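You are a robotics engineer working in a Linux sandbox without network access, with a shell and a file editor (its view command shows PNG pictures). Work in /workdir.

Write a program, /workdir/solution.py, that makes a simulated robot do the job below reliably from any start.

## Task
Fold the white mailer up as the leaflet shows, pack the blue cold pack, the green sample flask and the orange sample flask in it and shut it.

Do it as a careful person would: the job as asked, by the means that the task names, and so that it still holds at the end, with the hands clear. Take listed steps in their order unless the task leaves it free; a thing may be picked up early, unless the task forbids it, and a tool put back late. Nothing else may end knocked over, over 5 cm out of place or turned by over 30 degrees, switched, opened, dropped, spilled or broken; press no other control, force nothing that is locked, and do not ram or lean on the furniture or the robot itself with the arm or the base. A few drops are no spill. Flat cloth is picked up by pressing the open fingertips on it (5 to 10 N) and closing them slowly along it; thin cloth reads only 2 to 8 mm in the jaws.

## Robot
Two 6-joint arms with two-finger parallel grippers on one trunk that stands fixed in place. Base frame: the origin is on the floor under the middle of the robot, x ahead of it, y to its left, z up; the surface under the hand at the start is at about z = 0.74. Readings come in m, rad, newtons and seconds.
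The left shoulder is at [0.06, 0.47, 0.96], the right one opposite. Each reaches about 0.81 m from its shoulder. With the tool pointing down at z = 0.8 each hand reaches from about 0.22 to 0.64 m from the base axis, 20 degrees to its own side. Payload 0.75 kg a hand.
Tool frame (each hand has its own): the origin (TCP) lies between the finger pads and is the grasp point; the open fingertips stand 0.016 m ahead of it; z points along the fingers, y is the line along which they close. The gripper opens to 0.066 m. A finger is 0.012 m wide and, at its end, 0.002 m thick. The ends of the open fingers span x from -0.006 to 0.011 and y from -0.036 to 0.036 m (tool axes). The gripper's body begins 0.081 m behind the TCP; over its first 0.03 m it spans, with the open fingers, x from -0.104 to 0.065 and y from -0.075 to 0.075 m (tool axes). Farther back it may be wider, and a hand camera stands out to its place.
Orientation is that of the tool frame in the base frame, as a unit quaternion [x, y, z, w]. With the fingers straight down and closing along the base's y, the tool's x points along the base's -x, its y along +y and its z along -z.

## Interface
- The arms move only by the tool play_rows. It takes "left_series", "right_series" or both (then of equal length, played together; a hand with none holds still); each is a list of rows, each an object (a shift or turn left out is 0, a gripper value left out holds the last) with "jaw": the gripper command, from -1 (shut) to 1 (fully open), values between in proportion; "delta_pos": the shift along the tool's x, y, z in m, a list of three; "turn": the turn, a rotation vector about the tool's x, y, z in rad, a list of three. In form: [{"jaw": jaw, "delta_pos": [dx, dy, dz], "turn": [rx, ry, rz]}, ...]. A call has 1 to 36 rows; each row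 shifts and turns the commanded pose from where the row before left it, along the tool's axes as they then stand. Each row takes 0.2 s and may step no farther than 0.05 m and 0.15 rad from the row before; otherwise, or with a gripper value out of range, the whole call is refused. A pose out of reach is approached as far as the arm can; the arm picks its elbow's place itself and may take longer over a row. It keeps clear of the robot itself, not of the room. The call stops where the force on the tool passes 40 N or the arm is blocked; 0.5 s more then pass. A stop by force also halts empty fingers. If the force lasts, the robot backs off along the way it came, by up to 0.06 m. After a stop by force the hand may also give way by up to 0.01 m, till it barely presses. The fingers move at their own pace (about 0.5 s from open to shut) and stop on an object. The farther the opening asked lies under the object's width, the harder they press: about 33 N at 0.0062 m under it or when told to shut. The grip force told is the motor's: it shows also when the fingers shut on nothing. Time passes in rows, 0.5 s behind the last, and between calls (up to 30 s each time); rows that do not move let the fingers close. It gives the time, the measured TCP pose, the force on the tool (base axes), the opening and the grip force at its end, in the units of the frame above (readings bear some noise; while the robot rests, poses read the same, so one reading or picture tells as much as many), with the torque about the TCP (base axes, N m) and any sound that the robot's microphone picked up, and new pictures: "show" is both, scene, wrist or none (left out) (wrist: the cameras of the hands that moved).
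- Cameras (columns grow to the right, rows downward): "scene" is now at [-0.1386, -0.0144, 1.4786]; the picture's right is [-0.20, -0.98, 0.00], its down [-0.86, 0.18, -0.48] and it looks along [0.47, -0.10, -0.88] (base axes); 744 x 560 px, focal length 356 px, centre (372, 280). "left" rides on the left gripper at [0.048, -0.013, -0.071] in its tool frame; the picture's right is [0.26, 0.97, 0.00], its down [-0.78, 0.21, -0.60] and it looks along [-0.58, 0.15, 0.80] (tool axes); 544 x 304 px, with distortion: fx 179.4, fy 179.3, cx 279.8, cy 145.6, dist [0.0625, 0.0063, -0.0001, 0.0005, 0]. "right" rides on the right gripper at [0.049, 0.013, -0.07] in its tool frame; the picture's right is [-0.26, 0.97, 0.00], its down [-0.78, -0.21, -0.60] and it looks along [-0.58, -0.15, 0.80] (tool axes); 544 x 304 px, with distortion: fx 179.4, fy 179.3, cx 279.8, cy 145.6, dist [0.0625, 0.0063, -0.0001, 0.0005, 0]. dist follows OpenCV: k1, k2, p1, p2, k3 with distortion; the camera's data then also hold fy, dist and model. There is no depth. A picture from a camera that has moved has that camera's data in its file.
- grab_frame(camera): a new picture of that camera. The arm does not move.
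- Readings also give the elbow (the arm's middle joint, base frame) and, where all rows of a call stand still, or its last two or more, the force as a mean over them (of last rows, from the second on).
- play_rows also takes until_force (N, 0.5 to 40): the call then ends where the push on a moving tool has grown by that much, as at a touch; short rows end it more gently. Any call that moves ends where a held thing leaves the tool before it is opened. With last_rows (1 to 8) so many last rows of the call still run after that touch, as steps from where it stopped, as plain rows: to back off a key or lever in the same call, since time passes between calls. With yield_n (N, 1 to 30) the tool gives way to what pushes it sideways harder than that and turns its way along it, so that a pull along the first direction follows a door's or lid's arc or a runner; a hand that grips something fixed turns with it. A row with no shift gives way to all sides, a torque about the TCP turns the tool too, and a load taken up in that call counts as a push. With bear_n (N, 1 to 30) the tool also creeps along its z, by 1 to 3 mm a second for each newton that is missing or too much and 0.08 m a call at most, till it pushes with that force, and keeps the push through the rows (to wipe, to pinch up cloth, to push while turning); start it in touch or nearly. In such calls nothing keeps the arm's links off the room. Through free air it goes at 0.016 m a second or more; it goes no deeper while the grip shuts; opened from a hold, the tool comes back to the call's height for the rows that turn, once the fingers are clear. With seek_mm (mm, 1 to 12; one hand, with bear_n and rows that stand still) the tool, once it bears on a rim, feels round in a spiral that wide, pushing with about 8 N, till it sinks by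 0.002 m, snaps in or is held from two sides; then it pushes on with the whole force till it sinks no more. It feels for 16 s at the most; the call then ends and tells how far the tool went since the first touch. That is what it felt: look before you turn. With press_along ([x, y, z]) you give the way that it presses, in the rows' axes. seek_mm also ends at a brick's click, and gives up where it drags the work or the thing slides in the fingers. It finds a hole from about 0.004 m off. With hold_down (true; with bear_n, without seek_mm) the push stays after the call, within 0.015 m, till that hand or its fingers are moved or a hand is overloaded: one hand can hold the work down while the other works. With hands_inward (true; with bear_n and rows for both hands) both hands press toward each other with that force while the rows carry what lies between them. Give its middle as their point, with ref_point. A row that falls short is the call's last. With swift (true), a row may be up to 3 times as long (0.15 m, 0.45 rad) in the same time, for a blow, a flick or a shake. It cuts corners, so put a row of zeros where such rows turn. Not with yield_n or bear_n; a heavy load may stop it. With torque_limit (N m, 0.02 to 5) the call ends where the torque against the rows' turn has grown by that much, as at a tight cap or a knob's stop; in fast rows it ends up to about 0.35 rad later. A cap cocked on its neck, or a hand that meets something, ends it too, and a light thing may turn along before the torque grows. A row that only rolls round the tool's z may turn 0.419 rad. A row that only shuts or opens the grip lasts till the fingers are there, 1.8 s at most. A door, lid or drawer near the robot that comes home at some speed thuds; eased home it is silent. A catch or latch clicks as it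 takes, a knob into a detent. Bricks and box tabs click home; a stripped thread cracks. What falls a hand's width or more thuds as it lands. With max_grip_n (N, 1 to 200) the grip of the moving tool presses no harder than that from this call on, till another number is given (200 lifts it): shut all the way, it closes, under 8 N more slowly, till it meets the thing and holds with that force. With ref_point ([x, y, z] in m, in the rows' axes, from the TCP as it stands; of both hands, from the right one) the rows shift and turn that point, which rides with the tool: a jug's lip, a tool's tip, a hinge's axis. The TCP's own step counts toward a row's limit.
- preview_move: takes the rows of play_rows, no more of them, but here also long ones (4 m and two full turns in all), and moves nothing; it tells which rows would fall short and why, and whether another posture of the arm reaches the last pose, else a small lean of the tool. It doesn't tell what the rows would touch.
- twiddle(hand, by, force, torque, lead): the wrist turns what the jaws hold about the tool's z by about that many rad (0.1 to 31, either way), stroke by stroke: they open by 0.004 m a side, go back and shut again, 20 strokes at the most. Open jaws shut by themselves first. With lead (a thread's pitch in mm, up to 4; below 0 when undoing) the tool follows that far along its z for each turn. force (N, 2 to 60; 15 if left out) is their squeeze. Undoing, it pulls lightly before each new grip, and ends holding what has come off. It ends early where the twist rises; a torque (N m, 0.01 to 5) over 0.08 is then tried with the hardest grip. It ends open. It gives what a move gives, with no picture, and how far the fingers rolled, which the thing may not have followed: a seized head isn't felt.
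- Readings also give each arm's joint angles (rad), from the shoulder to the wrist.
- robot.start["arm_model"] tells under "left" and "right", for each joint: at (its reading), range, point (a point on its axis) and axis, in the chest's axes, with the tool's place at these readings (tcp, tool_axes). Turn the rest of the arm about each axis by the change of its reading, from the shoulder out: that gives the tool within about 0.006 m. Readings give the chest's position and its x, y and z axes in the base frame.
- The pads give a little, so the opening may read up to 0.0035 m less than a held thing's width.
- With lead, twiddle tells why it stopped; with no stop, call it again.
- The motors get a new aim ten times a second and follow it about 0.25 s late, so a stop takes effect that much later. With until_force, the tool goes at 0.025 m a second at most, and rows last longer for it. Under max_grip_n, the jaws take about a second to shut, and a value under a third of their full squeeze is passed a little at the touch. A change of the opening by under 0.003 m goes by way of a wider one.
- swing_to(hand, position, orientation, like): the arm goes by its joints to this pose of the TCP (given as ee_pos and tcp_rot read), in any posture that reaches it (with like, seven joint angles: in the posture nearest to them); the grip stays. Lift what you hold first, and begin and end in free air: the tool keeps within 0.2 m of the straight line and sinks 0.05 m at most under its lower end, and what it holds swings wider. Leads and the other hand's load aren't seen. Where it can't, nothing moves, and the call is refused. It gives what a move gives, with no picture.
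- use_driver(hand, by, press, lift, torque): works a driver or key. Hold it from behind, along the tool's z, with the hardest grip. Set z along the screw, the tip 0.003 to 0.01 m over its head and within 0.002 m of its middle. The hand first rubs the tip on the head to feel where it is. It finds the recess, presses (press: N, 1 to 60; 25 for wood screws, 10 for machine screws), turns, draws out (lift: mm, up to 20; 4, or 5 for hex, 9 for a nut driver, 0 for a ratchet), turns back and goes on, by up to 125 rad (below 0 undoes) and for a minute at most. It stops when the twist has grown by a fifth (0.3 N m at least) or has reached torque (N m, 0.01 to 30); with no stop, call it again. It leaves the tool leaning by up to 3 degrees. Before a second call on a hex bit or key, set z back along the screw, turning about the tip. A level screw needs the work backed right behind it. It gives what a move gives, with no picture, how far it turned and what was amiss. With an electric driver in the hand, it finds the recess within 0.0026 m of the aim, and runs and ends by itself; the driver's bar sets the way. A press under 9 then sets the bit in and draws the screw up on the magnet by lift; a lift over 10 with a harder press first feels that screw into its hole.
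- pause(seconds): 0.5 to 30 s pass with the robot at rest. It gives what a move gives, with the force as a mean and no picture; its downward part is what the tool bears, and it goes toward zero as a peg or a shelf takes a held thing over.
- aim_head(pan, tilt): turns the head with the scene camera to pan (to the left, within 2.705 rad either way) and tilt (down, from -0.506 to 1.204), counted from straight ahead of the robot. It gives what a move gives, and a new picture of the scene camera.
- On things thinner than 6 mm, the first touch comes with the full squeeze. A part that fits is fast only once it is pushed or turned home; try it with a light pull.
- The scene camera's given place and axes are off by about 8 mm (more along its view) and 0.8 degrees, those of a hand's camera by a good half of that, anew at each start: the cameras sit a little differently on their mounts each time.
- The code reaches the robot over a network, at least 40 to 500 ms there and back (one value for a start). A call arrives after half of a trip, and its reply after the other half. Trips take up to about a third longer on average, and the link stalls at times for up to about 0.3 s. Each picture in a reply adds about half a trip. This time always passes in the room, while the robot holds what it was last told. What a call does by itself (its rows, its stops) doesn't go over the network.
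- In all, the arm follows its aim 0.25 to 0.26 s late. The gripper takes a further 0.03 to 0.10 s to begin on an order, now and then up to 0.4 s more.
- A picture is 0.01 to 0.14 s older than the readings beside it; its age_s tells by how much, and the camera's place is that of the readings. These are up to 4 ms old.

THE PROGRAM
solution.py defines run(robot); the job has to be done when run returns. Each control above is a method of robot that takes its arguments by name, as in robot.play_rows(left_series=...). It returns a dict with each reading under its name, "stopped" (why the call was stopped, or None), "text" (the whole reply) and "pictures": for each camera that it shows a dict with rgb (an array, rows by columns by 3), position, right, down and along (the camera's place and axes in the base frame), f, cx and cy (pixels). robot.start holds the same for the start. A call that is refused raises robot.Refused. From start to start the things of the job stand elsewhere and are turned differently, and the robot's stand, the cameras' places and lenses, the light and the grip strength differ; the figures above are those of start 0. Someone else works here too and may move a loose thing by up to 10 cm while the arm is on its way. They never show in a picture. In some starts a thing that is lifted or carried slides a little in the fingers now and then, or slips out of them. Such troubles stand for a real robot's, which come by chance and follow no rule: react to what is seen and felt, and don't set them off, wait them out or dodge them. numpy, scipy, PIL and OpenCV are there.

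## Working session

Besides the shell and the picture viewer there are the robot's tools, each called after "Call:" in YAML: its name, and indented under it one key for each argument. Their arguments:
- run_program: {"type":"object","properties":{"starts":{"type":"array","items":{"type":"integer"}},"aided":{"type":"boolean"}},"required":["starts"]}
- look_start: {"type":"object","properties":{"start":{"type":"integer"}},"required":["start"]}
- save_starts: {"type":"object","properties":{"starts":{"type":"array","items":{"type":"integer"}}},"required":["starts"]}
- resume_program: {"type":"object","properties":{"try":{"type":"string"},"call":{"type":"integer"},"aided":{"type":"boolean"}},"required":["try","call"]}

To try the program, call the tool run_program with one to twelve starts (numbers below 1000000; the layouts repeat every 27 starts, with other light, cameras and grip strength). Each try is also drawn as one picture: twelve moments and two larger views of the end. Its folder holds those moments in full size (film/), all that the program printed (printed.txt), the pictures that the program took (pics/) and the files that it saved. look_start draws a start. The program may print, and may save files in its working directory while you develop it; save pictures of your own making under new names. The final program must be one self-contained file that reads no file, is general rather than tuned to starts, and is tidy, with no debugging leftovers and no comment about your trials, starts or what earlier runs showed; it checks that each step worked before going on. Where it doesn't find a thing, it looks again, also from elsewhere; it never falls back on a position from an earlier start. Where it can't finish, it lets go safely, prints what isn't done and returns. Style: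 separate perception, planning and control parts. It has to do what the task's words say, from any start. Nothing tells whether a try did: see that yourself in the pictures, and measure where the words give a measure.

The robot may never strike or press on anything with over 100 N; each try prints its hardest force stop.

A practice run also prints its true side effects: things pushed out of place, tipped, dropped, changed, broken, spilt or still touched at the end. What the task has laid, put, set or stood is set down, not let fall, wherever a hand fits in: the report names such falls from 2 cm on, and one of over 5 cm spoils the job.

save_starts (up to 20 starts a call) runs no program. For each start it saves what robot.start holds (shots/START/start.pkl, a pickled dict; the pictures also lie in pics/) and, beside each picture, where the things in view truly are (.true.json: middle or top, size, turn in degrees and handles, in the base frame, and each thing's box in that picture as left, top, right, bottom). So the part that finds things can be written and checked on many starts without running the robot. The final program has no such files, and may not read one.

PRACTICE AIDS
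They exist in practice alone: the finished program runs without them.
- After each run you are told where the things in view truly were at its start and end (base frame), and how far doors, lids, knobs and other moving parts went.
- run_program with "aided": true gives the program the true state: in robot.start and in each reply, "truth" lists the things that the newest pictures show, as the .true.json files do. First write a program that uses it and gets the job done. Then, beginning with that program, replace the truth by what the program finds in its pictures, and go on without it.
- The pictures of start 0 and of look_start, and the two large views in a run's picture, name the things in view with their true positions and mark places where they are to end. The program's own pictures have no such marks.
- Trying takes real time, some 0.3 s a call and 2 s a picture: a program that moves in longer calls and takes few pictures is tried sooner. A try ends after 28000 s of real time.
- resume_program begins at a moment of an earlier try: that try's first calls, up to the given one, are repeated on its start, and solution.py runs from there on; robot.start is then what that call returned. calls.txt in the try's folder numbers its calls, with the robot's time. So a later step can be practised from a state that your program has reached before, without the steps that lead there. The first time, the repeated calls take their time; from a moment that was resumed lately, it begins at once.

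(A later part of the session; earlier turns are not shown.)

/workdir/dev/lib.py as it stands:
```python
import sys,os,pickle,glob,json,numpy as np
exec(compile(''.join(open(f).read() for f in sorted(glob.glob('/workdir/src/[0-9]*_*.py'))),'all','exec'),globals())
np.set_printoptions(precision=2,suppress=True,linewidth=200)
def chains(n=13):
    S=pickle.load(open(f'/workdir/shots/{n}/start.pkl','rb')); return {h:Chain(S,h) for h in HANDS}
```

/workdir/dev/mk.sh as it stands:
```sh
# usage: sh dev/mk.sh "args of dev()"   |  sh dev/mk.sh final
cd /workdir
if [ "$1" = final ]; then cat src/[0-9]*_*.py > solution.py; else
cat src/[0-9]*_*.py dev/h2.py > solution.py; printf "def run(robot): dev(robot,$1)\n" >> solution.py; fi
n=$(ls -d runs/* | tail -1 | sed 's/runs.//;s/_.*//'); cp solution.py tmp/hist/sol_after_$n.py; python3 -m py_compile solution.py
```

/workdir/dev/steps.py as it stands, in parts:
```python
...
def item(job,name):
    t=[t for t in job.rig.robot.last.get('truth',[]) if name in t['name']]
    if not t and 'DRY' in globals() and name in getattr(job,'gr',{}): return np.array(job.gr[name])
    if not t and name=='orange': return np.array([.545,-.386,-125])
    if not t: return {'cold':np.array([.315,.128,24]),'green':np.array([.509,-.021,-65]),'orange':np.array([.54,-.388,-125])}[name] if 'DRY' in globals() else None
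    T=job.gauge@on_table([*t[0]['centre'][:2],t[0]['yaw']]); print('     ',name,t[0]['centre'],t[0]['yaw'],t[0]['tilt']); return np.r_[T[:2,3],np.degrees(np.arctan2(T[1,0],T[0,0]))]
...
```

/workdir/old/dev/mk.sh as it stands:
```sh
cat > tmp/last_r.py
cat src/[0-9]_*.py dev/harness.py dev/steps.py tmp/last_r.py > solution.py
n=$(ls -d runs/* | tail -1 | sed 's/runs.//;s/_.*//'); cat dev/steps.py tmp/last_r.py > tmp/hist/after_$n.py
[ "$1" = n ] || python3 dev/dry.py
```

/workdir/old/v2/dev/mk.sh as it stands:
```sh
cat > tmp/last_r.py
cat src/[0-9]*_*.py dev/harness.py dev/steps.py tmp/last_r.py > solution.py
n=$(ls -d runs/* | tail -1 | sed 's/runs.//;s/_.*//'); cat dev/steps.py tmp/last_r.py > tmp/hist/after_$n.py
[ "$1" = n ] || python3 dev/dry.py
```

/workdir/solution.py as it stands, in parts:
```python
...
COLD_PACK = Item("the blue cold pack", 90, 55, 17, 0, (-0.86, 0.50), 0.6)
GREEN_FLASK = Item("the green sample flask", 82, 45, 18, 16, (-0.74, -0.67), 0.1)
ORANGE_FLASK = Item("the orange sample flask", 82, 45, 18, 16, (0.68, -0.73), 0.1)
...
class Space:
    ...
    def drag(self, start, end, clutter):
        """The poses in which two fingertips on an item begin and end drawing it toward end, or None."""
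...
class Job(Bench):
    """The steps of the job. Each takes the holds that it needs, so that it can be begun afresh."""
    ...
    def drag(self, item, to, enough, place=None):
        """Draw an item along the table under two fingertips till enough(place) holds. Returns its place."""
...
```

```bash
cd /workdir; cat src/5_plan.py
```

```text
# ----------------------------------------------------------------------------------------
# Planning
# ----------------------------------------------------------------------------------------

REST = {"left": hand_pose([0.32, 0.20, 0.96], -30), "right": hand_pose([0.36, -0.45, 0.95], 10)}

# Poses from which the hands' cameras see the flat blank in widely different postures.
SURVEY_POSES = {
    "left": [hand_pose([0.33, -0.13, 0.86], 0, 40, -30), hand_pose([0.33, -0.02, 0.84], -20, 30, -100),
             hand_pose([0.38, 0.00, 0.87], -90), hand_pose([0.41, 0.03, 0.87], 180, 35, -20),
             hand_pose([0.50, -0.04, 0.85], 180, 30, -80)],
    "right": [hand_pose([0.42, -0.28, 0.85], -130, 35, 60), hand_pose([0.41, -0.38, 0.86], 20, 20, 80),
              hand_pose([0.32, -0.12, 0.86], 50, 10, -100), hand_pose([0.40, -0.36, 0.84], 110, 15, -60),
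              hand_pose([0.50, -0.20, 0.86], 170, 5, 30)]}

# Poses from which the hands' cameras overlook the table.
LOOKOUTS = {"left": [hand_pose([0.36, 0.10, 0.95], -20), hand_pose([0.52, 0.08, 0.93], -90, 10, -40),
                     hand_pose([0.34, 0.05, 0.90], -140)],
            "right": [hand_pose([0.42, -0.50, 0.93], 10), hand_pose([0.54, -0.38, 0.93], 90, 10, 10),
                      hand_pose([0.32, -0.45, 0.90], 130)]}

# Where the mailer has to lie for each part of the work to be within the hands' reach.
BACK_PLACE = (0.303, -0.213, -6)
FRONT_PLACE = (0.362, -0.18, 0)
LEFT_WALL_PLACE = (0.305, -0.125, 0)
RIGHT_EARS_PLACE = (0.345, -0.07, 18)
RIGHT_WALL_PLACE = (0.345, -0.06, 3)
PACKING_PLACE = (0.34, -0.28, 0)
LID_PLACE = (0.36, -0.08, 0)

# Where each item is out of the folding's way, and where the right hand can pick it up.
PARKING = {COLD_PACK: (0.415, 0.115), GREEN_FLASK: (0.52, 0.05), ORANGE_FLASK: (0.465, -0.47)}
PICKING = {COLD_PACK: (0.38, -0.02), GREEN_FLASK: (0.38, -0.02), ORANGE_FLASK: (0.47, -0.42)}

# Where the box stands while an item goes in, and the item's v and the height of its underside there.
BERTHS = {COLD_PACK: (PACKING_PLACE, -24, 3), GREEN_FLASK: (PACKING_PLACE, 31, 3), ORANGE_FLASK: (LID_PLACE, -23, 20)}


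def spot(place, u, v, w):
    """A point given in mm in the mailer's frame."""
    return carry(on_table(place), np.array([u, v, w]) * MM)


def axis(place, way):
    return turn(Z, place[2]) @ way


def over(place, u, v, w, heading=0, lean=0, toward=0, point=TIP):
    """A hand's pose, with its point and its bearings given in the mailer's frame."""
    return hand_pose(spot(place, u, v, w), place[2] + heading, lean, place[2] + toward, point)


def on_panel(mailer, panel, position, fingers, jaws, point=TIP):
    """A hand's pose, with its point (mm) and the ways of its fingers and jaws given as in the flat blank."""
    z = unit(fingers)
    y = unit(jaws - z * (jaws @ z))
    rotation = np.stack([np.cross(y, z), y, z], 1)
    return mailer.pose(panel) @ frame(np.array(position) * MM - rotation @ point, rotation)


def moved(place, to):
    """The motion that takes the mailer from one place to another."""
    return on_table(to) @ inverse(on_table(place))


def tipped(place, u, degrees):
    """The motion that tips the mailer about a line across it; its far end rises if degrees are negative."""
    return about(spot(place, u, 0, 0), axis(place, Y), degrees)


def leaning(shoulder, position, heading, more=(0, 0)):
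    """A hand's pose with its fingertips at a position, leaning as its reach and the robot's plate demand, and more."""
    away = (position - shoulder)[:2]
    lean = np.interp(np.linalg.norm(away), (0.55, 0.60, 0.64, 0.67, 0.70, 0.725), (0, 10, 20, 30, 40, 48)) * unit(away)
    lean += np.subtract(more, (np.interp(position[0], (0.2, 0.3), (35, 0)), 0))
    return hand_pose(position, heading, np.linalg.norm(lean), bearing(lean))


# From how far back a hand looks at an item before it grasps it or draws it along.
GRASP_SPYING, DRAG_SPYING = 0.06, 0.1
DRAG_JAW = 28


def on_item(shoulder, position, heading, dodge=(0, 0)):
    """Slightly open fingers with the lower tip on top of an item."""
    pose = leaning(shoulder, np.r_[position, TABLE + 18 * MM], heading, dodge)
    return shifted(pose, abs(pose[2, 1]) * DRAG_JAW * MM / 2 * Z)


def spying(pose, back):
    """A pose drawn back so that the hand's camera sees all around the spot where the fingertips were."""
    return shifted(pose, pose[:3, :3] @ [0.03, 0, -back])


# Where fingertips press to draw the mailer along: u, v, the jaws' opening and the hand's heading.
ON_FLAT_BLANK = {"right": (15, -20, OPEN, 90), "left": (30, 205, SHUT, 0)}
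ON_RIGHT_END = {"right": (-10, -200, SHUT, 170)}
ON_BOTH_ENDS = {**ON_RIGHT_END, "left": (-15, 130, SHUT, 0)}


def pressing(shoulder, place, w, u, v, jaw, heading):
    """Shut fingers may lean as they press on the mailer; open ones stand upright, so that both touch."""
    position, heading = spot(place, u, v, w), place[2] + heading
    return leaning(shoulder, position, heading) if jaw == SHUT else hand_pose(position, heading)


# The blank's left end serves as a handle until the front wall stands.

HANDLE_FOLDS = {"left outer": 7, "left top": 14, "left inner": 35}


def bent_end(place, fold):
    return Mailer(place, {"left top": fold / 2, "left inner": fold / 2})


def at_left_end(place, fold, beyond, w):
    """The outer fingertip against the edge of the blank's left end, which it bends up by friction."""
    point = bent_end(place, fold).point(0, 248.5 + beyond, 0, "left inner") + w * MM * Z
    return hand_pose(point, place[2], 10, place[2] - 90, fingertip(1))


def under_left_end(place, v, w, lean):
    return over(place, 0, v, w, 0, lean, -90, fingertip(1))


def handle_grip(place, fold=50):
    return hand_pose(bent_end(place, fold).point(0, 223, 1.5, "left inner"), place[2], 90 - fold, place[2] - 90)


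def under_lid(place, fold, aside=0):
    """Shut fingers that sweep the back wall up from under the lid, with the hand beyond the right wing."""
    holds = [(15, 225, -50, -12, 1), (22, 226, -48, -12, 12), (32, 226, -46, -5, 24), (45, 226, -44, 10, 24),
             (60, 220, -42, 22, 24), (85, 192, -34, 38, 22), (105, 140, -24, 55, 22)]
    radius, v, slant, inward = blend(fold, holds)
    cos, sin = cos_sin(inward)
    mailer = Mailer(place, {"back": fold})
    jaws = mailer.pose("back")[:3, :3].T @ axis(place, -X)
    return on_panel(mailer, "back", (59 + radius, v - aside, -6), np.r_[-sin, cos * cos_sin(slant)], jaws)


def lid_sweep(place, first, last, strokes=3):
    return [[(under_lid(place, fold), SHUT) for fold in between(start, end, 18 // strokes)]
            for start, end in itertools.pairwise(np.linspace(first, last, strokes + 1))]


def on_floor(place, w):
    """Both open fingertips of the left hand on the floor, with the hand clear of the rising back wall."""
    return over(place, -15, 52, w, -74, 38, -74, TIP - 4 * MM * X)


def on_back_wall(place, fold):
    """Shut fingers that bend the back wall past upright, so that it stays up."""
    point = Mailer(place, {"back": fold}).point(125, -15, -2, "back")
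    return hand_pose(point, place[2] + 90, np.interp(fold, (110, 142), (45, 17)), place[2] + 180)


def front_grip(place, fold, tip=0, lean=0):
    """A pinch on the front wall, with the mailer tipped back by tip."""
    pinch = on_panel(Mailer(place, {"front": fold}), "front", (-101, -58, 1.5), np.r_[cos_sin(lean), 0], -Z)
    return tipped(place, 59, tip) @ pinch


def sprung_front_grip(place, fold):
    """The pinch on the upright front wall, set down to where that spot is when the wall has sprung back."""
    cos, sin = cos_sin(fold)
    return shifted(front_grip(place, 92, lean=20), axis(place, 42 * MM * np.array([-cos, 0, sin - 1])))


def way_to_front(place):
    """Open jaws pass behind the robot's plate and around the front wall of the tipped mailer."""
    grip = front_grip(place, 30, 25)
    lower = carry(grip, fingertip(1))
    v = carry(inverse(on_table(place)), lower)[1] / MM
    return [shifted(grip, spot(place, u, v, w) - lower) for u, w in ((-135, 130), (-125, 68), (-100, 62))] + [grip]


# An ear is pushed in by shut fingers. A stroke gives its wall (-1 front, 1 back), the ear's folds at the
# halts and on the way back, the way out as v and w, and then, by the ear's fold, the fingertips' height
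# and the hand's heading, lean and toward as for the left side.
FRONT_EAR = (-1, (-35, 90, 158), (122, 83), (60, 40), [(60, 28, -90, 32, -90), (140, 28, -90, 38, -90)])
EAR_STROKES = {
    "left": [FRONT_EAR,
             (1, (-55, 20, 98), (62,), (60, 40), [(0, 27, -95, 49, -96), (50, 27, -95, 49, -90)]),
             (1, (25, 100, 152), (120,), (10, 65), [(55, 42, -158, 34, -42), (100, 30, -158, 34, -42)])],
    "right": [(1, (-50, 20, 100, 160), (124, 85), (60, 40),
               [(-50, 29, -95, 53, -97), (20, 29, -94, 54, -96), (55, 29, -89, 54, -93),
                (100, 37, -82, 54, -90), (130, 37, -62, 52, -72), (158, 37, -48, 54, -63)]),
              FRONT_EAR]}


def ear_stroke(place, sign, wall, halts, way_back, way_out, holds):
    """The pose from which to begin pushing an ear in, and the strokes that do it and come back out."""
    def at(fold, radius=43, aside=(0, 0)):
        w, heading, lean, toward = blend(fold, holds)
        cos, sin = cos_sin(fold)
        u, v = 59 - radius * sin + 5 * cos, 90 + radius * cos + 5 * sin
        return over(place, wall * u, sign * (v + aside[0]), w + aside[1], sign * heading, lean, sign * toward)

    strokes = [[at(halts[0])]]
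    strokes += [[at(fold) for fold in between(a, b, (b - a) // 14 + 1)] for a, b in zip(halts, halts[1:])]
    strokes.append([at(fold, 48) for fold in way_back] + [at(way_back[-1], 48, way_out)])
    return at(halts[0], aside=(60, 40)), [[(pose, SHUT) for pose in stroke] for stroke in strokes]


# A side wall is raised and rolled over by the fingertip that ends up inside the box. A step gives that
# fingertip's v and w, the hand's lean inward, the jaws' opening and the hand's heading as for the right side.
WALL_APPROACH = [[(275, 130, 44, 0, 90)], [(275, 15, 48, 0, 90)], [(228, 15, 48, 0, 90)]]
WALL_RAISING = [[(215, 36, 46, 0, 90)], [(185, 52, 44, 0, 95)], [(160, 54, 42, 0, 100)],
                [(141, 55, 40, 0, 110)], [(123, 67, 36, 0, 130)]]
WALL_RAISED = {"left": [[(127, 95, 32, 0, 155)]], "right": [[(106, 74, 32, 0, 145)]]}
WALL_TIPPING = {"left": [[(108, 94, 25, 0, 165), (94, 91, 22, 30, 170)], [(80, 89, 20, 34, 175)]],
                "right": [[(108, 100, 25, 0, 165), (94, 99, 22, 30, 170)], [(80, 97, 20, 34, 175)]]}
WALL_ROLLING = [[(73, 81, 18, 32, 180)], [(75, 69, 12, 25, 180)], [(74, 55, 4, 23, 180)]]
WALL_ROLLING_AGAIN = [[(104, 125, 30, 66, 150)], [(104, 76, 30, 66, 150)], [(50, 78, 30, 66, 160)],
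                      [(50, 62, 20, 54, 172)], [(58, 46, 8, 40, 180)]]
WALL_LOWERING = [[(66, 36, 0, 31, 180)], [(60, 18, 0, 38, 180)]]
WALL_STRADDLING = [[(64, 110, -3, 46, 180)]]
WALL_SEATING = [[(64, 16, -3, 46, 180)]]


def wall_strokes(place, sign, strokes):
    return [[(over(place, -10, sign * v, w, -sign * heading, lean, -sign * 90, fingertip(sign, jaw)), jaw)
             for v, w, lean, jaw, heading in stroke] for stroke in strokes]


def back_righting(place):
    """One finger draws the back wall upright while the other keeps the left wall up."""
    strokes = [[(30, 152, 92, 45, 0), (100, 152, 100, 48, 66)], [(100, 110, 112, 50, 66)], [(53, 110, 112, 50, 66)],
               [(44, 110, 112, 50, 66)], [(66, 112, 112, 50, 66), (66, 156, 98, 45, 66)], [(0, 156, 92, 42, 0)]]
    return [[(over(place, u, v, w, -90, lean, -90, fingertip(1, jaw)), jaw) for u, v, w, lean, jaw in stroke]
            for stroke in strokes] + wall_strokes(place, 1, [[(128, 86, 30, 0, 155)]])


def wall_grip(place, sign, w=48):
    """A grip from above on a finished side wall."""
    return over(place, -12, sign * 89.5, w, 180)


def on_left_wall(place, w):
    """Both open fingertips on top of the left wall, with the hand clear of the lid's swing."""
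    return over(place, -5, 90, w, 90, 35, -90, TIP - 4 * MM * X)


# A wing is swept round by one finger and creased between both. A step gives that fingertip's way
# ahead of the lid and its v, and the jaws' opening.
WING_SWEEP = [[(-30, 185, 0), (-30, 130, 0)], [(0, 130, 0), (24, 121, 10)], [(39, 107, 40), (45, 88, 66)],
              [(43, 66, 66), (35, 48, 66)]]
WING_CREASE = [[(24, 44, 46), (12, 44, 22), (1.5, 44, 0)], [(1.5, 44, 0)] * 3]
WING_RELEASE = [[(22, 44, 44), (40, 55, 66), (45, 90, 66), (45, 150, 66)]]


def beside_lid(mailer, sign, ahead, v, jaw, height=50, lean=56):
    cos, sin = cos_sin(lean)
    return on_panel(mailer, "lid", (134 + height, sign * v, 1.5 + ahead), (-cos, -sign * sin, 0), -sign * Z,
                    fingertip(-sign, jaw))


def lid_grip(mailer, side):
    """A pinch on the upright lid. The left one passes above the left wing, which is folded first."""
    v, height, lean = {"left": (42, 102, 43), "right": (70, 60, 45)}[side]
    return beside_lid(mailer, SIDES[side], 1.5, v, SHUT, height, lean)


def wing_strokes(mailer, sign, strokes):
    return [[(beside_lid(mailer, sign, *step), step[2]) for step in stroke] for stroke in strokes]


def flap_grip(mailer, fold, radius=33):
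    cos, sin = cos_sin(10)
    return on_panel(mailer.with_folds({"flap": fold}), "flap", (249 + radius, -25, 1.5), (-cos, sin, 0), Z)


def tucking(mailer):
    """Strokes in which one finger keeps the flap bent as the other swings the lid down, and then shuts it."""
    def tilted(tilt, flap=0):
        return mailer.with_folds({"back": 87, "lid": tilt + 3, "flap": flap})

    def on_lid(tilt, radius, off):
        return tilted(tilt).point(134 + radius, -30, 1.5 - off, "lid")

    def on_flap(tilt, flap, radius):
        return tilted(tilt, flap).point(249 + radius, -30, -0.5, "flap")

    def jaws(lean):
        return axis(mailer.place, np.insert(cos_sin(lean), 1, 0)) * OPENING

    def span(front, rear):
        way = axis(-mailer.place, rear - front)
        pose = hand_pose((front + rear) / 2, mailer.place[2] + 90, bearing(way[::2]), mailer.place[2])
        return [(pose, np.linalg.norm(way) / MM)]

    now = mailer.folds["back"] + mailer.folds["lid"] - 90
    leading = [span(on_flap(tilt, flap, 50), on_flap(tilt, flap, 50) + jaws(lean))
               for tilt, flap, lean in ((now, mailer.folds["flap"], 0), (12, 68, -5), (28, 78, -8)) if tilt >= now]
    bending = [span(on_flap(tilt, flap, 48), on_lid(tilt, radius, 1))
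               for tilt, flap, radius in ((40, 90, 83), (46, 106, 82), (56, 108, 82), (68, 108, 82)) if tilt >= now]
    letting, *shutting = [span(on_lid(tilt, radius, 2) - jaws(lean), on_lid(tilt, radius, 2))
                          for tilt, radius, lean in ((70, 84, 25), (80, 92, -8), (90, 92, -8))]
    return leading + bending + [letting], shutting


def surface(parts):
    """Points all over convex parts."""
    shares = np.linspace(0.2, 0.8, 4)[:, None, None]
    pairs = np.array([pair for part in parts for pair in itertools.combinations(part, 2)])
    return np.vstack([*parts, *(shares * pairs[:, 0] + (1 - shares) * pairs[:, 1])])


class Space:
    """The room that is left to one hand among the table, the robot, the mailer and the other hand."""

    WANTED, AMPLE = 0.025, 0.04

    def __init__(self, arm, other, mailer, jaw):
        load = [block((-46, 54), (-28, 28), (-6, 14))] if arm.holds in ITEMS else []
        self.arm, self.mailer, self.body = arm, mailer, surface(hand_parts(np.eye(4), jaw) + load)
        self.other = spatial.cKDTree(surface(other.parts()))
        corners = {panel: mailer.corners(panel) for panel in PANELS} if mailer else {}
        self.bounds = {panel: (at.min(0) - self.AMPLE, at.max(0) + self.AMPLE) for panel, at in corners.items()}

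    def room(self, pose):
        """How far the hand at a pose is from the mailer, the robot's plate and the other arm, if not amply."""
        points = carry(pose, self.body)
        least, most = points.min(0), points.max(0)
        rooms = [self.AMPLE, np.maximum(points[:, 0] - PLATE[-1, 0], points[:, 2] - PLATE[-1, 2]).min(),
                 self.other.query(points[::5], distance_upper_bound=0.06)[0].min() - 0.015]
        rooms += [self.mailer.distance(panel, points).min() for panel, (low, high) in self.bounds.items()
                  if (least < high).all() and (most > low).all()]
        return min(rooms)

    def _rooms(self, pose):
        """The room beside the hand, and that beyond an item's height under it."""
        return np.array([self.room(pose), carry(pose, self.body)[:, 2].min() - TABLE - 0.01])

    def _lack(self, start, end, ends, too_much=np.inf):
        """By how much the room falls short on a swing. It need only grow with the way from the route's ends."""
        worst, path = 0, np.linspace(start, end, int(abs(end - start).max() / 0.05) + 3)
        for q in itertools.chain(path[2::3], path[1::3], path[::3]):
            pose = self.arm.chain.true_pose(q)
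            wanted = np.min([rooms - 4 * MM + 0.1 * np.linalg.norm(pose[:3, 3] - at) for at, rooms in ends], 0)
            worst = max(worst, *(np.minimum(wanted, self.WANTED) - self._rooms(pose)))
            if worst >= too_much:
                break
        return worst

    def route(self, pose):
        """The joint angles by way of which the hand swings to a pose: the shortest way with room enough."""
        chain, side = self.arm.chain, SIDES[self.arm.hand] * Y
        start, end = self.arm.goal_q, chain.posture(pose)
        require(end is not None, f"the {self.arm.hand} hand cannot reach {pose[:3, 3].round(3)}")

        def ways_out(q):
            here = chain.true_pose(q)
            shifts = (-0.07 * here[:3, 2], 0.07 * Z, 0.09 * side + 0.03 * Z, 0.03 * Z - 0.05 * X, 0.15 * Z,
                      0.12 * Z - 0.08 * X, 0.16 * side + 0.12 * Z)
            tries = [chain.joints(shifted(here, by), q) for by in shifts]
            return [q] + [out for out, miss in tries if miss < MM and out[4] > 0.2]

        def length(way):
            return np.linalg.norm(np.diff(way, axis=0) * [1, 1, 0.7, 0.3, 0.4, 0.2], axis=1).sum()

        ends = [(at[:3, 3], self._rooms(at)) for at in (self.arm.goal, pose)]
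        middles = [[], [chain.posture(REST[self.arm.hand])], [chain.posture(shifted(REST[self.arm.hand], 0.09 * Z))]]
        ways = [[start, out, *middle, back, end] for out, middle, back
                in itertools.product(ways_out(start), middles, ways_out(end))]
        ways.sort(key=length)
        for allowed in np.array([1, 6, 12, 18, 24, np.inf]) * MM:
            clear = {}
            for way in ways:
                legs = {(id(a), id(b)): (a, b) for a, b in zip(way, way[1:]) if a is not b}
                for key, leg in legs.items():
                    if key not in clear and all(clear.get(other, True) for other in legs):
                        clear[key] = self._lack(*leg, ends, allowed) < allowed
                if all(clear.get(key) for key in legs):
                    return [b for _, b in legs.values()]

    def grasp(self, place):
        """The heading with which the hand best comes down over an item, or None if it cannot."""
        def merit(heading):
            poses = [hand_pose([*place[:2], TABLE + w * MM], heading) for w in (5, 50, 100)]
            if any(self.arm.chain.posture(pose) is None for pose in poses) or min(map(self.room, poses)) < 0.015:
                return -np.inf
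            return -abs(wrap(heading - 130))

        heading = max((place[2], place[2] + 180), key=merit)
        return heading if np.isfinite(merit(heading)) and place[0] > PLATE[-1, 0] + 0.1 else None

    def drag(self, start, end, clutter):
        """The poses in which two fingertips on an item begin and end drawing it toward end, or None."""
        for share in (1, 0.7, 0.4):
            ways = []
            for dodge in (0, 15, 30):
                for toward in range(0, 360 if dodge else 1, 45):
                    ways += self._drags(start, start + share * (end - start), dodge * cos_sin(toward), clutter)
                if any(merit > 0.02 for merit, _ in ways):
                    break
            if ways:
                return max(ways, key=lambda way: way[0])[1]
        return None

    def _drags(self, start, end, dodge, clutter):
        """The ways within reach to draw an item, with their merits, if the hand at first leans aside by dodge."""
        chain = self.arm.chain
        for twist in (0, 45, -45, 90, -90, 135, -135):
            heading = bearing(start - chain.shoulder[:2]) + twist
            first, last = on_item(chain.shoulder, start, heading, dodge), on_item(chain.shoulder, end, heading)
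            steep = first[2, 2] < -0.78 or not dodge.any()
            if steep and all(chain.posture(pose) is not None for pose in (first, last, spying(first, DRAG_SPYING))):
                rooms = [self.room(shifted(pose, lift * Z)) for pose in (first, last) for lift in (0, 0.04)]
                room = min(0.03, 0.02 + clutter.distance(carry(first, self.body)), *rooms)
                yield room - (abs(twist) / 20 + np.linalg.norm(dodge) / 5 + 10 * abs(first[2, 1])) * MM, (first, last)


def in_the_way(item, place, mailer):
    """Whether an item lies where the blank or a hand has to pass during the folding."""
    points = surface(item.bodies(place))
    blanks = [Mailer(passing) for passing in np.linspace(mailer.place, BACK_PLACE, 3)]
    if min(blank.distance(panel, points).min() for blank in blanks for panel in PANELS) < 0.02:
        return True
    lanes = [(FRONT_PLACE, (-65, 0), (65, 255)), (FRONT_PLACE, (-70, 250), (22, 320)),
             (BACK_PLACE, (235, -260), (315, 0))]
    for origin, low, high in lanes:
        local = carry(inverse(on_table(origin)), points)[:, :2] / MM
        if ((local > low) & (local < high)).all(1).any():
            return True
    return False
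```

```bash
cd /workdir; sh dev/mk.sh "tries=1"; cat >> solution.py <<'EOF'
def _steps(j):
    def go(item,to): return (f'drag {item.name} {to}',lambda: (j.drag(item,to,lambda p: np.linalg.norm(p[:2]-to)<0.025),None)[1])
    return [('survey',j.survey),go(COLD_PACK,(.44,.14)),go(COLD_PACK,(.36,.10)),go(GREEN_FLASK,(.50,.105)),go(GREEN_FLASK,(.57,.03)),go(GREEN_FLASK,(.48,.02)),
        go(ORANGE_FLASK,(.55,-.49)),go(ORANGE_FLASK,(.58,-.42)),go(ORANGE_FLASK,(.45,-.49)),go(ORANGE_FLASK,(.5,-.43))]
Job.steps=_steps
EOF
python3 -m py_compile solution.py
```

```text
(no output)
```

Call:
run_program:
  starts: [2000,2003,2009]
  aided: true

```text
start 2000: the program ran to its end; ended at 184 s after 118 calls; force stops 0; side effects: none; picture: runs/120_start2000/film.png
truly, at the start (base frame, m): white mailer middle [0.281, -0.218, 0.741], turned -87.0 degrees; blue cold pack middle [0.355, 0.085, 0.748], turned -21.0 degrees; white mailer inside top [0.285, -0.218, 0.743], turned -87.0 degrees; green sample flask middle [0.485, 0.019, 0.749], turned -100.0 degrees; orange sample flask middle [0.426, -0.479, 0.749], turned -119.0 degrees; white mailer left inner wall middle [0.27, -0.006, 0.741], turned to 0.0 degrees (shut 90.0, open 0.0); white mailer left wall top middle [0.272, -0.046, 0.741], turned to 0.0 degrees (shut 90.0, open 0.0); white mailer left outer wall middle [0.274, -0.087, 0.741], turned to -0.0 degrees (shut 90.0, open 0.0); white mailer left back ear middle [0.37, -0.096, 0.741], turned to 0.0 degrees (shut 90.0, open 0.0); white mailer right back ear middle [0.382, -0.329, 0.741], turned to 0.0 degrees (shut 90.0, open 0.0); white mailer right wall top middle [0.29, -0.389, 0.741], turned to 0.0 degrees (shut 90.0, open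 0.0); white mailer right outer wall middle [0.288, -0.349, 0.741], turned to -0.0 degrees (shut 90.0, open 0.0); white mailer right inner wall middle [0.293, -0.43, 0.741], turned to 0.0 degrees (shut 90.0, open 0.0); white mailer left lid wing middle [0.466, -0.098, 0.741], turned to 0.0 degrees (shut 90.0, open 0.0); white mailer right lid wing middle [0.478, -0.317, 0.741], turned to 0.0 degrees (shut 90.0, open 0.0); white mailer back wall middle [0.378, -0.213, 0.741], turned to -0.0 degrees (shut 90.0, open 0.0)
truly, at the end (base frame, m): white mailer middle [0.281, -0.218, 0.741], turned -87.0 degrees; blue cold pack middle [0.361, 0.097, 0.748], turned -20.0 degrees; white mailer inside top [0.285, -0.218, 0.743], turned -87.0 degrees; green sample flask middle [0.477, 0.022, 0.749], turned -101.0 degrees; orange sample flask middle [0.497, -0.434, 0.749], turned -120.0 degrees; white mailer right inner wall middle [0.293, -0.43, 0.741], turned to 0.0 degrees (shut 90.0, open 0.0); yellow cream spout middle [0.291, 0.262, 0.76], turned -55.0 degrees; white mailer right wall top middle [0.29, -0.389, 0.741], turned to 0.0 degrees (shut 90.0, open 0.0); white mailer right back ear middle [0.382, -0.329, 0.741], turned to 0.0 degrees (shut 90.0, open 0.0); white mailer right outer wall middle [0.288, -0.349, 0.741], turned to -0.0 degrees (shut 90.0, open 0.0); milk tank middle [0.51, 0.238, 0.782], turned -88.0 degrees; white mailer right lid wing middle [0.478, -0.317, 0.741], turned to 0.0 degrees (shut 90.0, open 0.0); white mailer right front ear middle [0.192, -0.339, 0.741], turned to -0.0 degrees (shut 90.0, open 0.0); orange float middle [0.325, 0.415, 0.75], turned -90.0 degrees; white mailer left inner wall middle [0.27, -0.006, 0.741], turned to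 0.0 degrees (shut 90.0, open 0.0); brass bowl nut middle [0.215, 0.4, 0.746], turned -180.0 degrees
truly, parts that move: white mailer left inner wall turns from 90 (shut) to 0 (open) degrees: 0 at the start, 0 to 0 on the way, 0 at the end; white mailer left wall top turns from 90 (shut) to 0 (open) degrees: 0 at the start, 0 to 0 on the way, 0 at the end; white mailer left outer wall turns from 90 (shut) to 0 (open) degrees: -0 at the start, -0 to -0 on the way, -0 at the end; white mailer left back ear turns from 90 (shut) to 0 (open) degrees: 0 at the start, 0 to 0 on the way, 0 at the end; white mailer right back ear turns from 90 (shut) to 0 (open) degrees: 0 at the start, 0 to 0 on the way, 0 at the end; white mailer right wall top turns from 90 (shut) to 0 (open) degrees: 0 at the start, 0 to 0 on the way, 0 at the end; white mailer right outer wall turns from 90 (shut) to 0 (open) degrees: -0 at the start, -0 to -0 on the way, -0 at the end; white mailer right inner wall turns from 90 (shut) to 0 (open) degrees: 0 at the start, 0 to 0 on the way, 0 at the end

start 2003: the program ran to its end; ended at 208 s after 114 calls; force stops 0; side effects: none; picture: runs/120_start2003/film.png
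truly, at the start (base frame, m): white mailer middle [0.253, -0.186, 0.741], turned -77.0 degrees; blue cold pack middle [0.399, 0.07, 0.748], turned -16.0 degrees; white mailer inside top [0.257, -0.185, 0.743], turned -77.0 degrees; green sample flask middle [0.589, 0.01, 0.749], turned -73.0 degrees; orange sample flask middle [0.438, -0.397, 0.749], turned -132.0 degrees; white mailer left back ear middle [0.321, -0.052, 0.741], turned to 0.0 degrees (shut 90.0, open 0.0); white mailer left wall top middle [0.216, -0.018, 0.741], turned to 0.0 degrees (shut 90.0, open 0.0); white mailer left outer wall middle [0.225, -0.058, 0.741], turned to -0.0 degrees (shut 90.0, open 0.0); white mailer left inner wall middle [0.207, 0.021, 0.741], turned to 0.0 degrees (shut 90.0, open 0.0); white mailer left lid wing middle [0.416, -0.037, 0.741], turned to 0.0 degrees (shut 90.0, open 0.0); white mailer back wall middle [0.348, -0.165, 0.741], turned to -0.0 degrees (shut 90.0, open 0.0); white mailer lid middle [0.44, -0.145, 0.741], turned to -0.0 degrees (shut 90.0, open 0.0); white mailer right inner wall middle [0.299, -0.393, 0.741], turned to 0.0 degrees (shut 90.0, open 0.0); white mailer right wall top middle [0.29, -0.354, 0.741], turned to 0.0 degrees (shut 90.0, open 0.0); white mailer tuck flap middle [0.529, -0.125, 0.741], turned to -0.0 degrees (shut 90.0, open 0.0); white mailer right outer wall middle [0.282, -0.314, 0.741], turned to -0.0 degrees (shut 90.0, open 0.0)
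truly, at the end (base frame, m): white mailer middle [0.253, -0.186, 0.741], turned -77.0 degrees; blue cold pack middle [0.366, 0.105, 0.748], turned -16.0 degrees; white mailer inside top [0.257, -0.185, 0.743], turned -77.0 degrees; green sample flask middle [0.487, 0.025, 0.749], turned -73.0 degrees; orange sample flask middle [0.494, -0.443, 0.749], turned -135.0 degrees; yellow cream spout middle [0.291, 0.262, 0.76], turned -55.0 degrees; white mailer right inner wall middle [0.299, -0.393, 0.741], turned to 0.0 degrees (shut 90.0, open 0.0); white mailer right wall top middle [0.29, -0.354, 0.741], turned to 0.0 degrees (shut 90.0, open 0.0); white mailer right outer wall middle [0.282, -0.314, 0.741], turned to -0.0 degrees (shut 90.0, open 0.0); milk tank middle [0.513, 0.241, 0.782], turned -91.0 degrees; white mailer right back ear middle [0.371, -0.279, 0.741], turned to 0.0 degrees (shut 90.0, open 0.0); orange float middle [0.325, 0.415, 0.75], turned -90.0 degrees; white mailer right lid wing middle [0.464, -0.252, 0.741], turned to 0.0 degrees (shut 90.0, open 0.0); white mailer left inner wall middle [0.207, 0.021, 0.741], turned to 0.0 degrees (shut 90.0, open 0.0); brass bowl nut middle [0.215, 0.4, 0.746], turned -180.0 degrees; white mailer left wall top middle [0.216, -0.018, 0.741], turned to 0.0 degrees (shut 90.0, open 0.0)
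truly, parts that move: white mailer left back ear turns from 90 (shut) to 0 (open) degrees: 0 at the start, 0 to 0 on the way, 0 at the end; white mailer left wall top turns from 90 (shut) to 0 (open) degrees: 0 at the start, 0 to 0 on the way, 0 at the end; white mailer left outer wall turns from 90 (shut) to 0 (open) degrees: -0 at the start, -0 to -0 on the way, -0 at the end; white mailer left inner wall turns from 90 (shut) to 0 (open) degrees: 0 at the start, 0 to 0 on the way, 0 at the end; white mailer left lid wing turns from 90 (shut) to 0 (open) degrees: 0 at the start, 0 to 0 on the way, 0 at the end; white mailer back wall turns from 90 (shut) to 0 (open) degrees: -0 at the start, -0 to -0 on the way, -0 at the end; white mailer lid turns from 90 (shut) to 0 (open) degrees: -0 at the start, -0 to -0 on the way, -0 at the end; white mailer right inner wall turns from 90 (shut) to 0 (open) degrees: 0 at the start, 0 to 0 on the way, 0 at the end

start 2009: the program ran to its end; ended at 181 s after 126 calls; force stops 0; side effects: none; picture: runs/120_start2009/film.png
truly, at the start (base frame, m): white mailer middle [0.284, -0.203, 0.741], turned -80.0 degrees; blue cold pack middle [0.348, 0.092, 0.748], turned -22.0 degrees; white mailer inside top [0.288, -0.203, 0.743], turned -80.0 degrees; green sample flask middle [0.458, 0.056, 0.749], turned -54.0 degrees; orange sample flask middle [0.501, -0.425, 0.749], turned -112.0 degrees; white mailer right back ear middle [0.397, -0.302, 0.741], turned to 0.0 degrees (shut 90.0, open 0.0); white mailer right outer wall middle [0.306, -0.333, 0.741], turned to -0.0 degrees (shut 90.0, open 0.0); white mailer right wall top middle [0.313, -0.373, 0.741], turned to 0.0 degrees (shut 90.0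, open 0.0); white mailer right inner wall middle [0.32, -0.413, 0.741], turned to 0.0 degrees (shut 90.0, open 0.0); white mailer back wall middle [0.379, -0.187, 0.741], turned to -0.0 degrees (shut 90.0, open 0.0); white mailer left back ear middle [0.358, -0.073, 0.741], turned to 0.0 degrees (shut 90.0, open 0.0); white mailer left inner wall middle [0.248, 0.006, 0.741], turned to 0.0 degrees (shut 90.0, open 0.0); white mailer left wall top middle [0.255, -0.034, 0.741], turned to 0.0 degrees (shut 90.0, open 0.0); white mailer right front ear middle [0.21, -0.334, 0.741], turned to -0.0 degrees (shut 90.0, open 0.0); white mailer right lid wing middle [0.491, -0.28, 0.741], turned to 0.0 degrees (shut 90.0, open 0.0); white mailer left lid wing middle [0.454, -0.063, 0.741], turned to 0.0 degrees (shut 90.0, open 0.0)
truly, at the end (base frame, m): white mailer middle [0.284, -0.203, 0.741], turned -80.0 degrees; blue cold pack middle [0.369, 0.101, 0.748], turned -23.0 degrees; white mailer inside top [0.288, -0.203, 0.743], turned -80.0 degrees; green sample flask middle [0.493, 0.023, 0.749], turned -86.0 degrees; orange sample flask middle [0.494, -0.441, 0.749], turned -111.0 degrees; white mailer right inner wall middle [0.32, -0.413, 0.741], turned to 0.0 degrees (shut 90.0, open 0.0); yellow cream spout middle [0.291, 0.262, 0.76], turned -55.0 degrees; white mailer right wall top middle [0.313, -0.373, 0.741], turned to 0.0 degrees (shut 90.0, open 0.0); white mailer right outer wall middle [0.306, -0.333, 0.741], turned to -0.0 degrees (shut 90.0, open 0.0); white mailer right back ear middle [0.397, -0.302, 0.741], turned to 0.0 degrees (shut 90.0, open 0.0); milk tank middle [0.511, 0.239, 0.782], turned -91.0 degrees; white mailer right front ear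 middle [0.21, -0.334, 0.741], turned to -0.0 degrees (shut 90.0, open 0.0); white mailer right lid wing middle [0.491, -0.28, 0.741], turned to 0.0 degrees (shut 90.0, open 0.0); orange float middle [0.325, 0.415, 0.75], turned -90.0 degrees; white mailer left inner wall middle [0.248, 0.006, 0.741], turned to 0.0 degrees (shut 90.0, open 0.0); white mailer left wall top middle [0.255, -0.034, 0.741], turned to 0.0 degrees (shut 90.0, open 0.0)
truly, parts that move: white mailer right back ear turns from 90 (shut) to 0 (open) degrees: 0 at the start, 0 to 0 on the way, 0 at the end; white mailer right outer wall turns from 90 (shut) to 0 (open) degrees: -0 at the start, -0 to -0 on the way, -0 at the end; white mailer right wall top turns from 90 (shut) to 0 (open) degrees: 0 at the start, 0 to 0 on the way, 0 at the end; white mailer right inner wall turns from 90 (shut) to 0 (open) degrees: 0 at the start, 0 to 0 on the way, 0 at the end; white mailer back wall turns from 90 (shut) to 0 (open) degrees: -0 at the start, -0 to -0 on the way, -0 at the end; white mailer left back ear turns from 90 (shut) to 0 (open) degrees: 0 at the start, 0 to 0 on the way, 0 at the end; white mailer left inner wall turns from 90 (shut) to 0 (open) degrees: 0 at the start, 0 to 0 on the way, 0 at the end; white mailer left wall top turns from 90 (shut) to 0 (open) degrees: 0 at the start, 0 to 0 on the way, 0 at the end
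```

```bash
cd /workdir; for r in 2000 2003 2009; do echo == $r; grep -E "^T|^I|^S" runs/120_start$r/log.txt | cut -c1-220; done; cat dev/dragmap.py
```

```text
== 2000
S ck#0 t0 real 0 step 0: survey
I #27 blue ['scene'] (359 86 159.2) true (355 85 -21.0) 0
I #27 green ['scene'] (490 19 253.1) true (485 19 -100.0) 0
I #27 orange ['scene'] (429 -478 239.2) true (426 -479 -119.0) 0
S blank (282 -216 2.9) true (281 -218 3.0)
S ck#28 t50 real 31 step 1: drag the blue cold pack (0.44, 0.14)
I #29 blue ['scene'] (359 86 159.2) true (357 87 -21.1) 0
I #31 blue ['left'] (357 88 -20.6) true (357 87 -21.1) 0
I #36 blue ['scene'] (437 137 -20.0) true (438 139 -20.1) 0
S ck#37 t62 real 38 step 2: drag the blue cold pack (0.36, 0.1)
I #38 blue ['scene'] (437 137 -20.0) true (438 139 -20.1) 0
I #40 blue ['left'] (438 139 160.0) true (438 139 -20.1) 0
I #45 blue ['scene'] (364 97 -20.0) true (363 99 -20.1) 0
S ck#46 t76 real 46 step 3: drag the green sample flask (0.5, 0.105)
I #47 green ['scene'] (491 20 251.3) true (487 21 -100.1) 0
I #49 green ['left'] (487 19 261.1) true (487 21 -100.1) 0
I #54 green ['scene'] (503 107 252.5) true (499 108 -100.1) 0
S ck#55 t88 real 52 step 4: drag the green sample flask (0.57, 0.03)
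I #56 green ['scene'] (503 107 252.5) true (499 108 -100.1) 0
I #58 green ['left'] (499 109 260.0) true (499 108 -100.1) 0
I #63 green ['scene'] (574 31 248.8) true (569 33 -100.1) 0
S ck#64 t104 real 61 step 5: drag the green sample flask (0.48, 0.02)
I #65 green ['scene'] (575 30 250.0) true (569 33 -100.1) 0
I #67 green ['left'] (568 31 258.5) true (569 33 -100.1) 0
I #72 green ['scene'] (483 22 249.4) true (479 24 -101.1) 0
S ck#73 t117 real 68 step 6: drag the orange sample flask (0.55, -0.49)
I #74 orange ['scene'] (429 -478 239.2) true (427 -477 -119.1) 0
I #76 orange ['right'] (427 -477 240.0) true (427 -477 -119.1) 0
I #82 orange ['scene'] (551 -490 240.5) true (549 -489 -120.1) 0
S ck#83 t132 real 76 step 7: drag the orange sample flask (0.58, -0.42)
I #84 orange ['scene'] (551 -490 240.5) true (549 -489 -120.1) 0
I #86 orange ['right'] (550 -488 240.0) true (549 -489 -120.1) 0
I #91 orange ['scene'] (582 -426 235.0) true (579 -426 -120.1) 0
S ck#92 t146 real 84 step 8: drag the orange sample flask (0.45, -0.49)
I #93 orange ['scene'] (581 -428 235.7) true (579 -426 -120.1) 0
I #95 orange ['right'] (579 -425 239.2) true (579 -426 -120.1) 0
I #100 orange ['scene'] (452 -489 240.0) true (451 -489 -120.1) 0
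S ck#101 t158 real 91 step 9: drag the orange sample flask (0.5, -0.43)
I #102 orange ['scene'] (452 -489 239.7) true (451 -489 -120.1) 0
I #104 orange ['right'] (451 -488 240.4) true (451 -489 -120.1) 0
I #110 orange ['scene'] (480 -461 240.0) true (479 -460 -120.1) 0
I #112 orange ['right'] (479 -459 239.0) true (479 -460 -120.1) 0
I #117 orange ['scene'] (498 -433 238.0) true (498 -432 -120.1) 0
S END ck#117 t183 real 105 (282 -216 2.9)
== 2003
S ck#0 t0 real 0 step 0: survey
I #27 blue ['scene'] (397 67 -15.6) true (399 70 -16.0) 0
I #27 green ['scene'] (587 3 286.2) true (589 10 -73.0) 0
I #27 orange ['scene'] (433 -401 225.0) true (438 -397 -132.0) 0
S blank (249 -188 12.0) true (253 -186 13.0)
S ck#28 t58 real 33 step 1: drag the blue cold pack (0.44, 0.14)
I #29 blue ['scene'] (396 67 -16.2) true (400 66 -17.0) 0
I #31 blue ['left'] (397 68 -16.2) true (400 66 -17.0) 0
I #37 blue ['scene'] (436 133 -17.5) true (441 132 -17.0) 0
S ck#38 t72 real 41 step 2: drag the blue cold pack (0.36, 0.1)
I #39 blue ['scene'] (436 133 -17.5) true (441 132 -17.0) 0
I #41 blue ['left'] (438 134 -15.8) true (441 132 -17.0) 0
I #46 blue ['scene'] (363 101 -17.5) true (368 101 -17.0) 0
S ck#47 t89 real 50 step 3: drag the green sample flask (0.5, 0.105)
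I #48 green ['scene'] (587 3 286.2) true (589 3 -74.0) 0
I #50 green ['left'] (587 4 290.0) true (589 3 -74.0) 0
I #56 green ['scene'] (498 106 283.0) true (501 105 -76.0) 0
S ck#57 t105 real 58 step 4: drag the green sample flask (0.57, 0.03)
I #58 green ['scene'] (497 106 283.4) true (501 105 -76.0) 0
I #60 green ['left'] (497 106 285.0) true (501 105 -76.0) 0
I #65 green ['scene'] (571 28 284.4) true (573 27 -76.0) 0
S ck#66 t123 real 67 step 5: drag the green sample flask (0.48, 0.02)
I #67 green ['scene'] (570 27 282.3) true (573 27 -76.0) 0
I #69 green ['left'] (571 28 285.2) true (573 27 -76.0) 0
I #74 green ['scene'] (487 19 288.5) true (487 19 -74.0) 0
S ck#75 t138 real 74 step 6: drag the orange sample flask (0.55, -0.49)
I #76 orange ['scene'] (433 -401 225.6) true (431 -402 -133.0) 0
I #78 orange ['right'] (432 -400 228.5) true (431 -402 -133.0) 0
I #84 orange ['scene'] (547 -487 225.5) true (544 -491 -133.0) 0
S ck#85 t153 real 82 step 7: drag the orange sample flask (0.58, -0.42)
I #86 orange ['scene'] (547 -487 226.1) true (544 -491 -133.0) 0
I #88 orange ['right'] (546 -487 229.3) true (544 -491 -133.0) 0
I #94 orange ['scene'] (577 -424 225.6) true (575 -426 -133.0) 0
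S ck#95 t172 real 91 step 8: drag the orange sample flask (0.45, -0.49)
I #96 orange ['scene'] (577 -424 225.6) true (575 -426 -133.0) 0
I #98 orange ['right'] (576 -421 228.2) true (575 -426 -133.0) 0
I #103 orange ['scene'] (455 -492 225.7) true (453 -494 -133.0) 0
S ck#104 t192 real 100 step 9: drag the orange sample flask (0.5, -0.43)
I #105 orange ['scene'] (455 -492 224.8) true (453 -494 -133.0) 0
I #107 orange ['right'] (455 -491 227.0) true (453 -494 -133.0) 0
I #113 orange ['scene'] (489 -446 222.5) true (486 -449 -136.0) 0
S END ck#113 t207 real 110 (249 -188 12.0)
== 2009
S ck#0 t0 real 0 step 0: survey
I #27 blue ['scene'] (342 95 -22.5) true (348 92 -22.0) 0
I #27 green ['scene'] (459 59 302.8) true (458 56 -54.0) 0
I #27 orange ['scene'] (498 -423 249.3) true (501 -425 -112.0) 0
S blank (279 -201 9.7) true (284 -203 10.0)
S ck#28 t51 real 30 step 1: drag the blue cold pack (0.44, 0.14)
I #29 blue ['scene'] (342 95 -22.5) true (344 94 -22.3) 0
I #31 blue ['left'] (343 96 -22.9) true (344 94 -22.3) 0
I #37 blue ['scene'] (434 138 -20.6) true (437 138 -23.3) 0
S ck#38 t64 real 38 step 2: drag the blue cold pack (0.36, 0.1)
I #39 blue ['scene'] (436 138 157.7) true (437 138 -23.3) 0
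I #41 blue ['left'] (435 138 -22.7) true (437 138 -23.3) 0
I #46 blue ['scene'] (364 103 -24.8) true (365 103 -23.3) 0
S ck#47 t76 real 45 step 3: drag the green sample flask (0.5, 0.105)
I #48 green ['scene'] (495 54 263.8) true (489 53 -87.3) 0
I #50 green ['left'] (489 52 273.0) true (489 53 -87.3) 0
I #55 green ['scene'] - true (495 104 -87.3) 0
I #56 green ['scene'] - true (495 104 -87.3) 0
I #58 green ['left'] (496 106 272.1) true (495 104 -87.3) 0
S ck#59 t90 real 54 step 4: drag the green sample flask (0.57, 0.03)
I #60 green ['scene'] - true (495 104 -87.3) 0
I #62 green ['scene'] - true (495 104 -87.3) 0
I #64 green ['left'] (496 104 271.2) true (495 104 -87.3) 0
I #66 green ['left'] (495 106 273.1) true (495 104 -87.3) 0
I #71 green ['scene'] - true (569 30 -88.3) 0
I #72 green ['scene'] - true (569 30 -88.3) 0
I #74 green ['left'] (571 30 270.0) true (569 30 -88.3) 0
S ck#75 t111 real 67 step 5: drag the green sample flask (0.48, 0.02)
I #76 green ['scene'] - true (569 30 -88.3) 0
I #78 green ['scene'] - true (569 30 -88.3) 0
I #80 green ['left'] (571 28 275.5) true (569 30 -88.3) 0
I #82 green ['left'] (570 29 272.5) true (569 30 -88.3) 0
I #87 green ['scene'] (494 26 257.7) true (489 25 -86.3) 0
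S ck#88 t127 real 76 step 6: drag the orange sample flask (0.55, -0.49)
I #89 orange ['scene'] (499 -422 246.3) true (495 -423 -112.3) 0
I #91 orange ['right'] (498 -421 248.6) true (495 -423 -112.3) 0
I #96 orange ['scene'] (546 -488 247.8) true (543 -491 -112.3) 0
S ck#97 t139 real 83 step 7: drag the orange sample flask (0.58, -0.42)
I #98 orange ['scene'] (547 -489 250.0) true (543 -491 -112.3) 0
I #100 orange ['right'] (546 -486 248.3) true (543 -491 -112.3) 0
I #105 orange ['scene'] (580 -425 244.0) true (576 -427 -112.3) 0
S ck#106 t153 real 90 step 8: drag the orange sample flask (0.45, -0.49)
I #107 orange ['scene'] (580 -425 244.5) true (576 -427 -112.3) 0
I #109 orange ['right'] (581 -423 248.0) true (576 -427 -112.3) 0
I #115 orange ['scene'] (451 -489 245.6) true (447 -490 -111.3) 0
S ck#116 t166 real 98 step 9: drag the orange sample flask (0.5, -0.43)
I #117 orange ['scene'] (451 -489 245.0) true (447 -490 -111.3) 0
I #119 orange ['right'] (450 -490 250.6) true (447 -490 -111.3) 0
I #125 orange ['scene'] (491 -438 248.7) true (488 -439 -111.3) 0
S END ck#125 t181 real 107 (279 -201 9.7)
exec(open('/workdir/dev/lib.py').read())
import re,time
d='/workdir/runs/'+sys.argv[1]
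n=int(re.search(r'S ck#(\d+).*step 1:',open(d+'/log.txt').read())[1])-1
s=pickle.load(open(f'{d}/shot{n:03d}_scene.pkl','rb')); v=View(s['pic'],s['pose']); m=Mailer(*s['mailer']); p=Palette(v,m); c=Clutter(v,p,m)
S=pickle.load(open('/workdir/shots/0/start.pkl','rb')); A={h:Arm(h,S) for h in HANDS}
for h,a in A.items(): a.q=a.chain.posture(REST[h]); a.resync()
def tank(P):
    r=np.hypot(P[:,0]-.515,P[:,1]-.245); z=P[:,2]-TABLE
    return np.hypot(np.maximum(r-np.interp(z,(0,.04,.085),(.05,.075,.085)),0),np.maximum(z-.085,0)).min()
F={**of_side('left',FINISHED_WALL),**of_side('right',FINISHED_WALL),'front':84,'back':86.5,'lid':-7}
for item,box,xs,ys in ((GREEN_FLASK,PACKING_PLACE,np.arange(.30,.68,.04),(.16,.135,.1,.05,0,-.06,-.12)),(ORANGE_FLASK,LID_PLACE,np.arange(.30,.70,.04),(-.33,-.42,-.5))):
  print('      '+''.join(f'{x:<15.2f}' for x in xs))
  for y in ys:
    o=f'{y:5.2f} '
    for x in xs:
        pl=np.array([x,y]); t=time.time()
        if np.hypot(x-.515,y-.245)<.095: o+=' '*15; continue
        for a in sorted(A.values(),key=lambda a:np.linalg.norm(pl-a.chain.shoulder[:2])):
            sp=Space(a,A['left' if a.hand=='right' else 'right'],Mailer(box,F),28); P=sp.drag(pl,np.array(PICKING[item]),c)
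            if P: break
        if not P: o+='NONE'.ljust(15); continue
        z=P[0][:3,2]; path=[nudged(P[0],k*gap(P[0],P[1])) for k in np.linspace(0,1,8)]
        tk=min(tank(carry(q,sp.body)) for q in path); tk=min(tk,tank(surface(hand_parts(spying(P[0],DRAG_SPYING),66))))
        o+=f"{a.hand[0]}{np.degrees(np.arccos(-z[2])):.0f}>{bearing(z):.0f} {min(tk*1e3,99):.0f} {time.time()-t:.0f}s".ljust(15)
    print(o)
```

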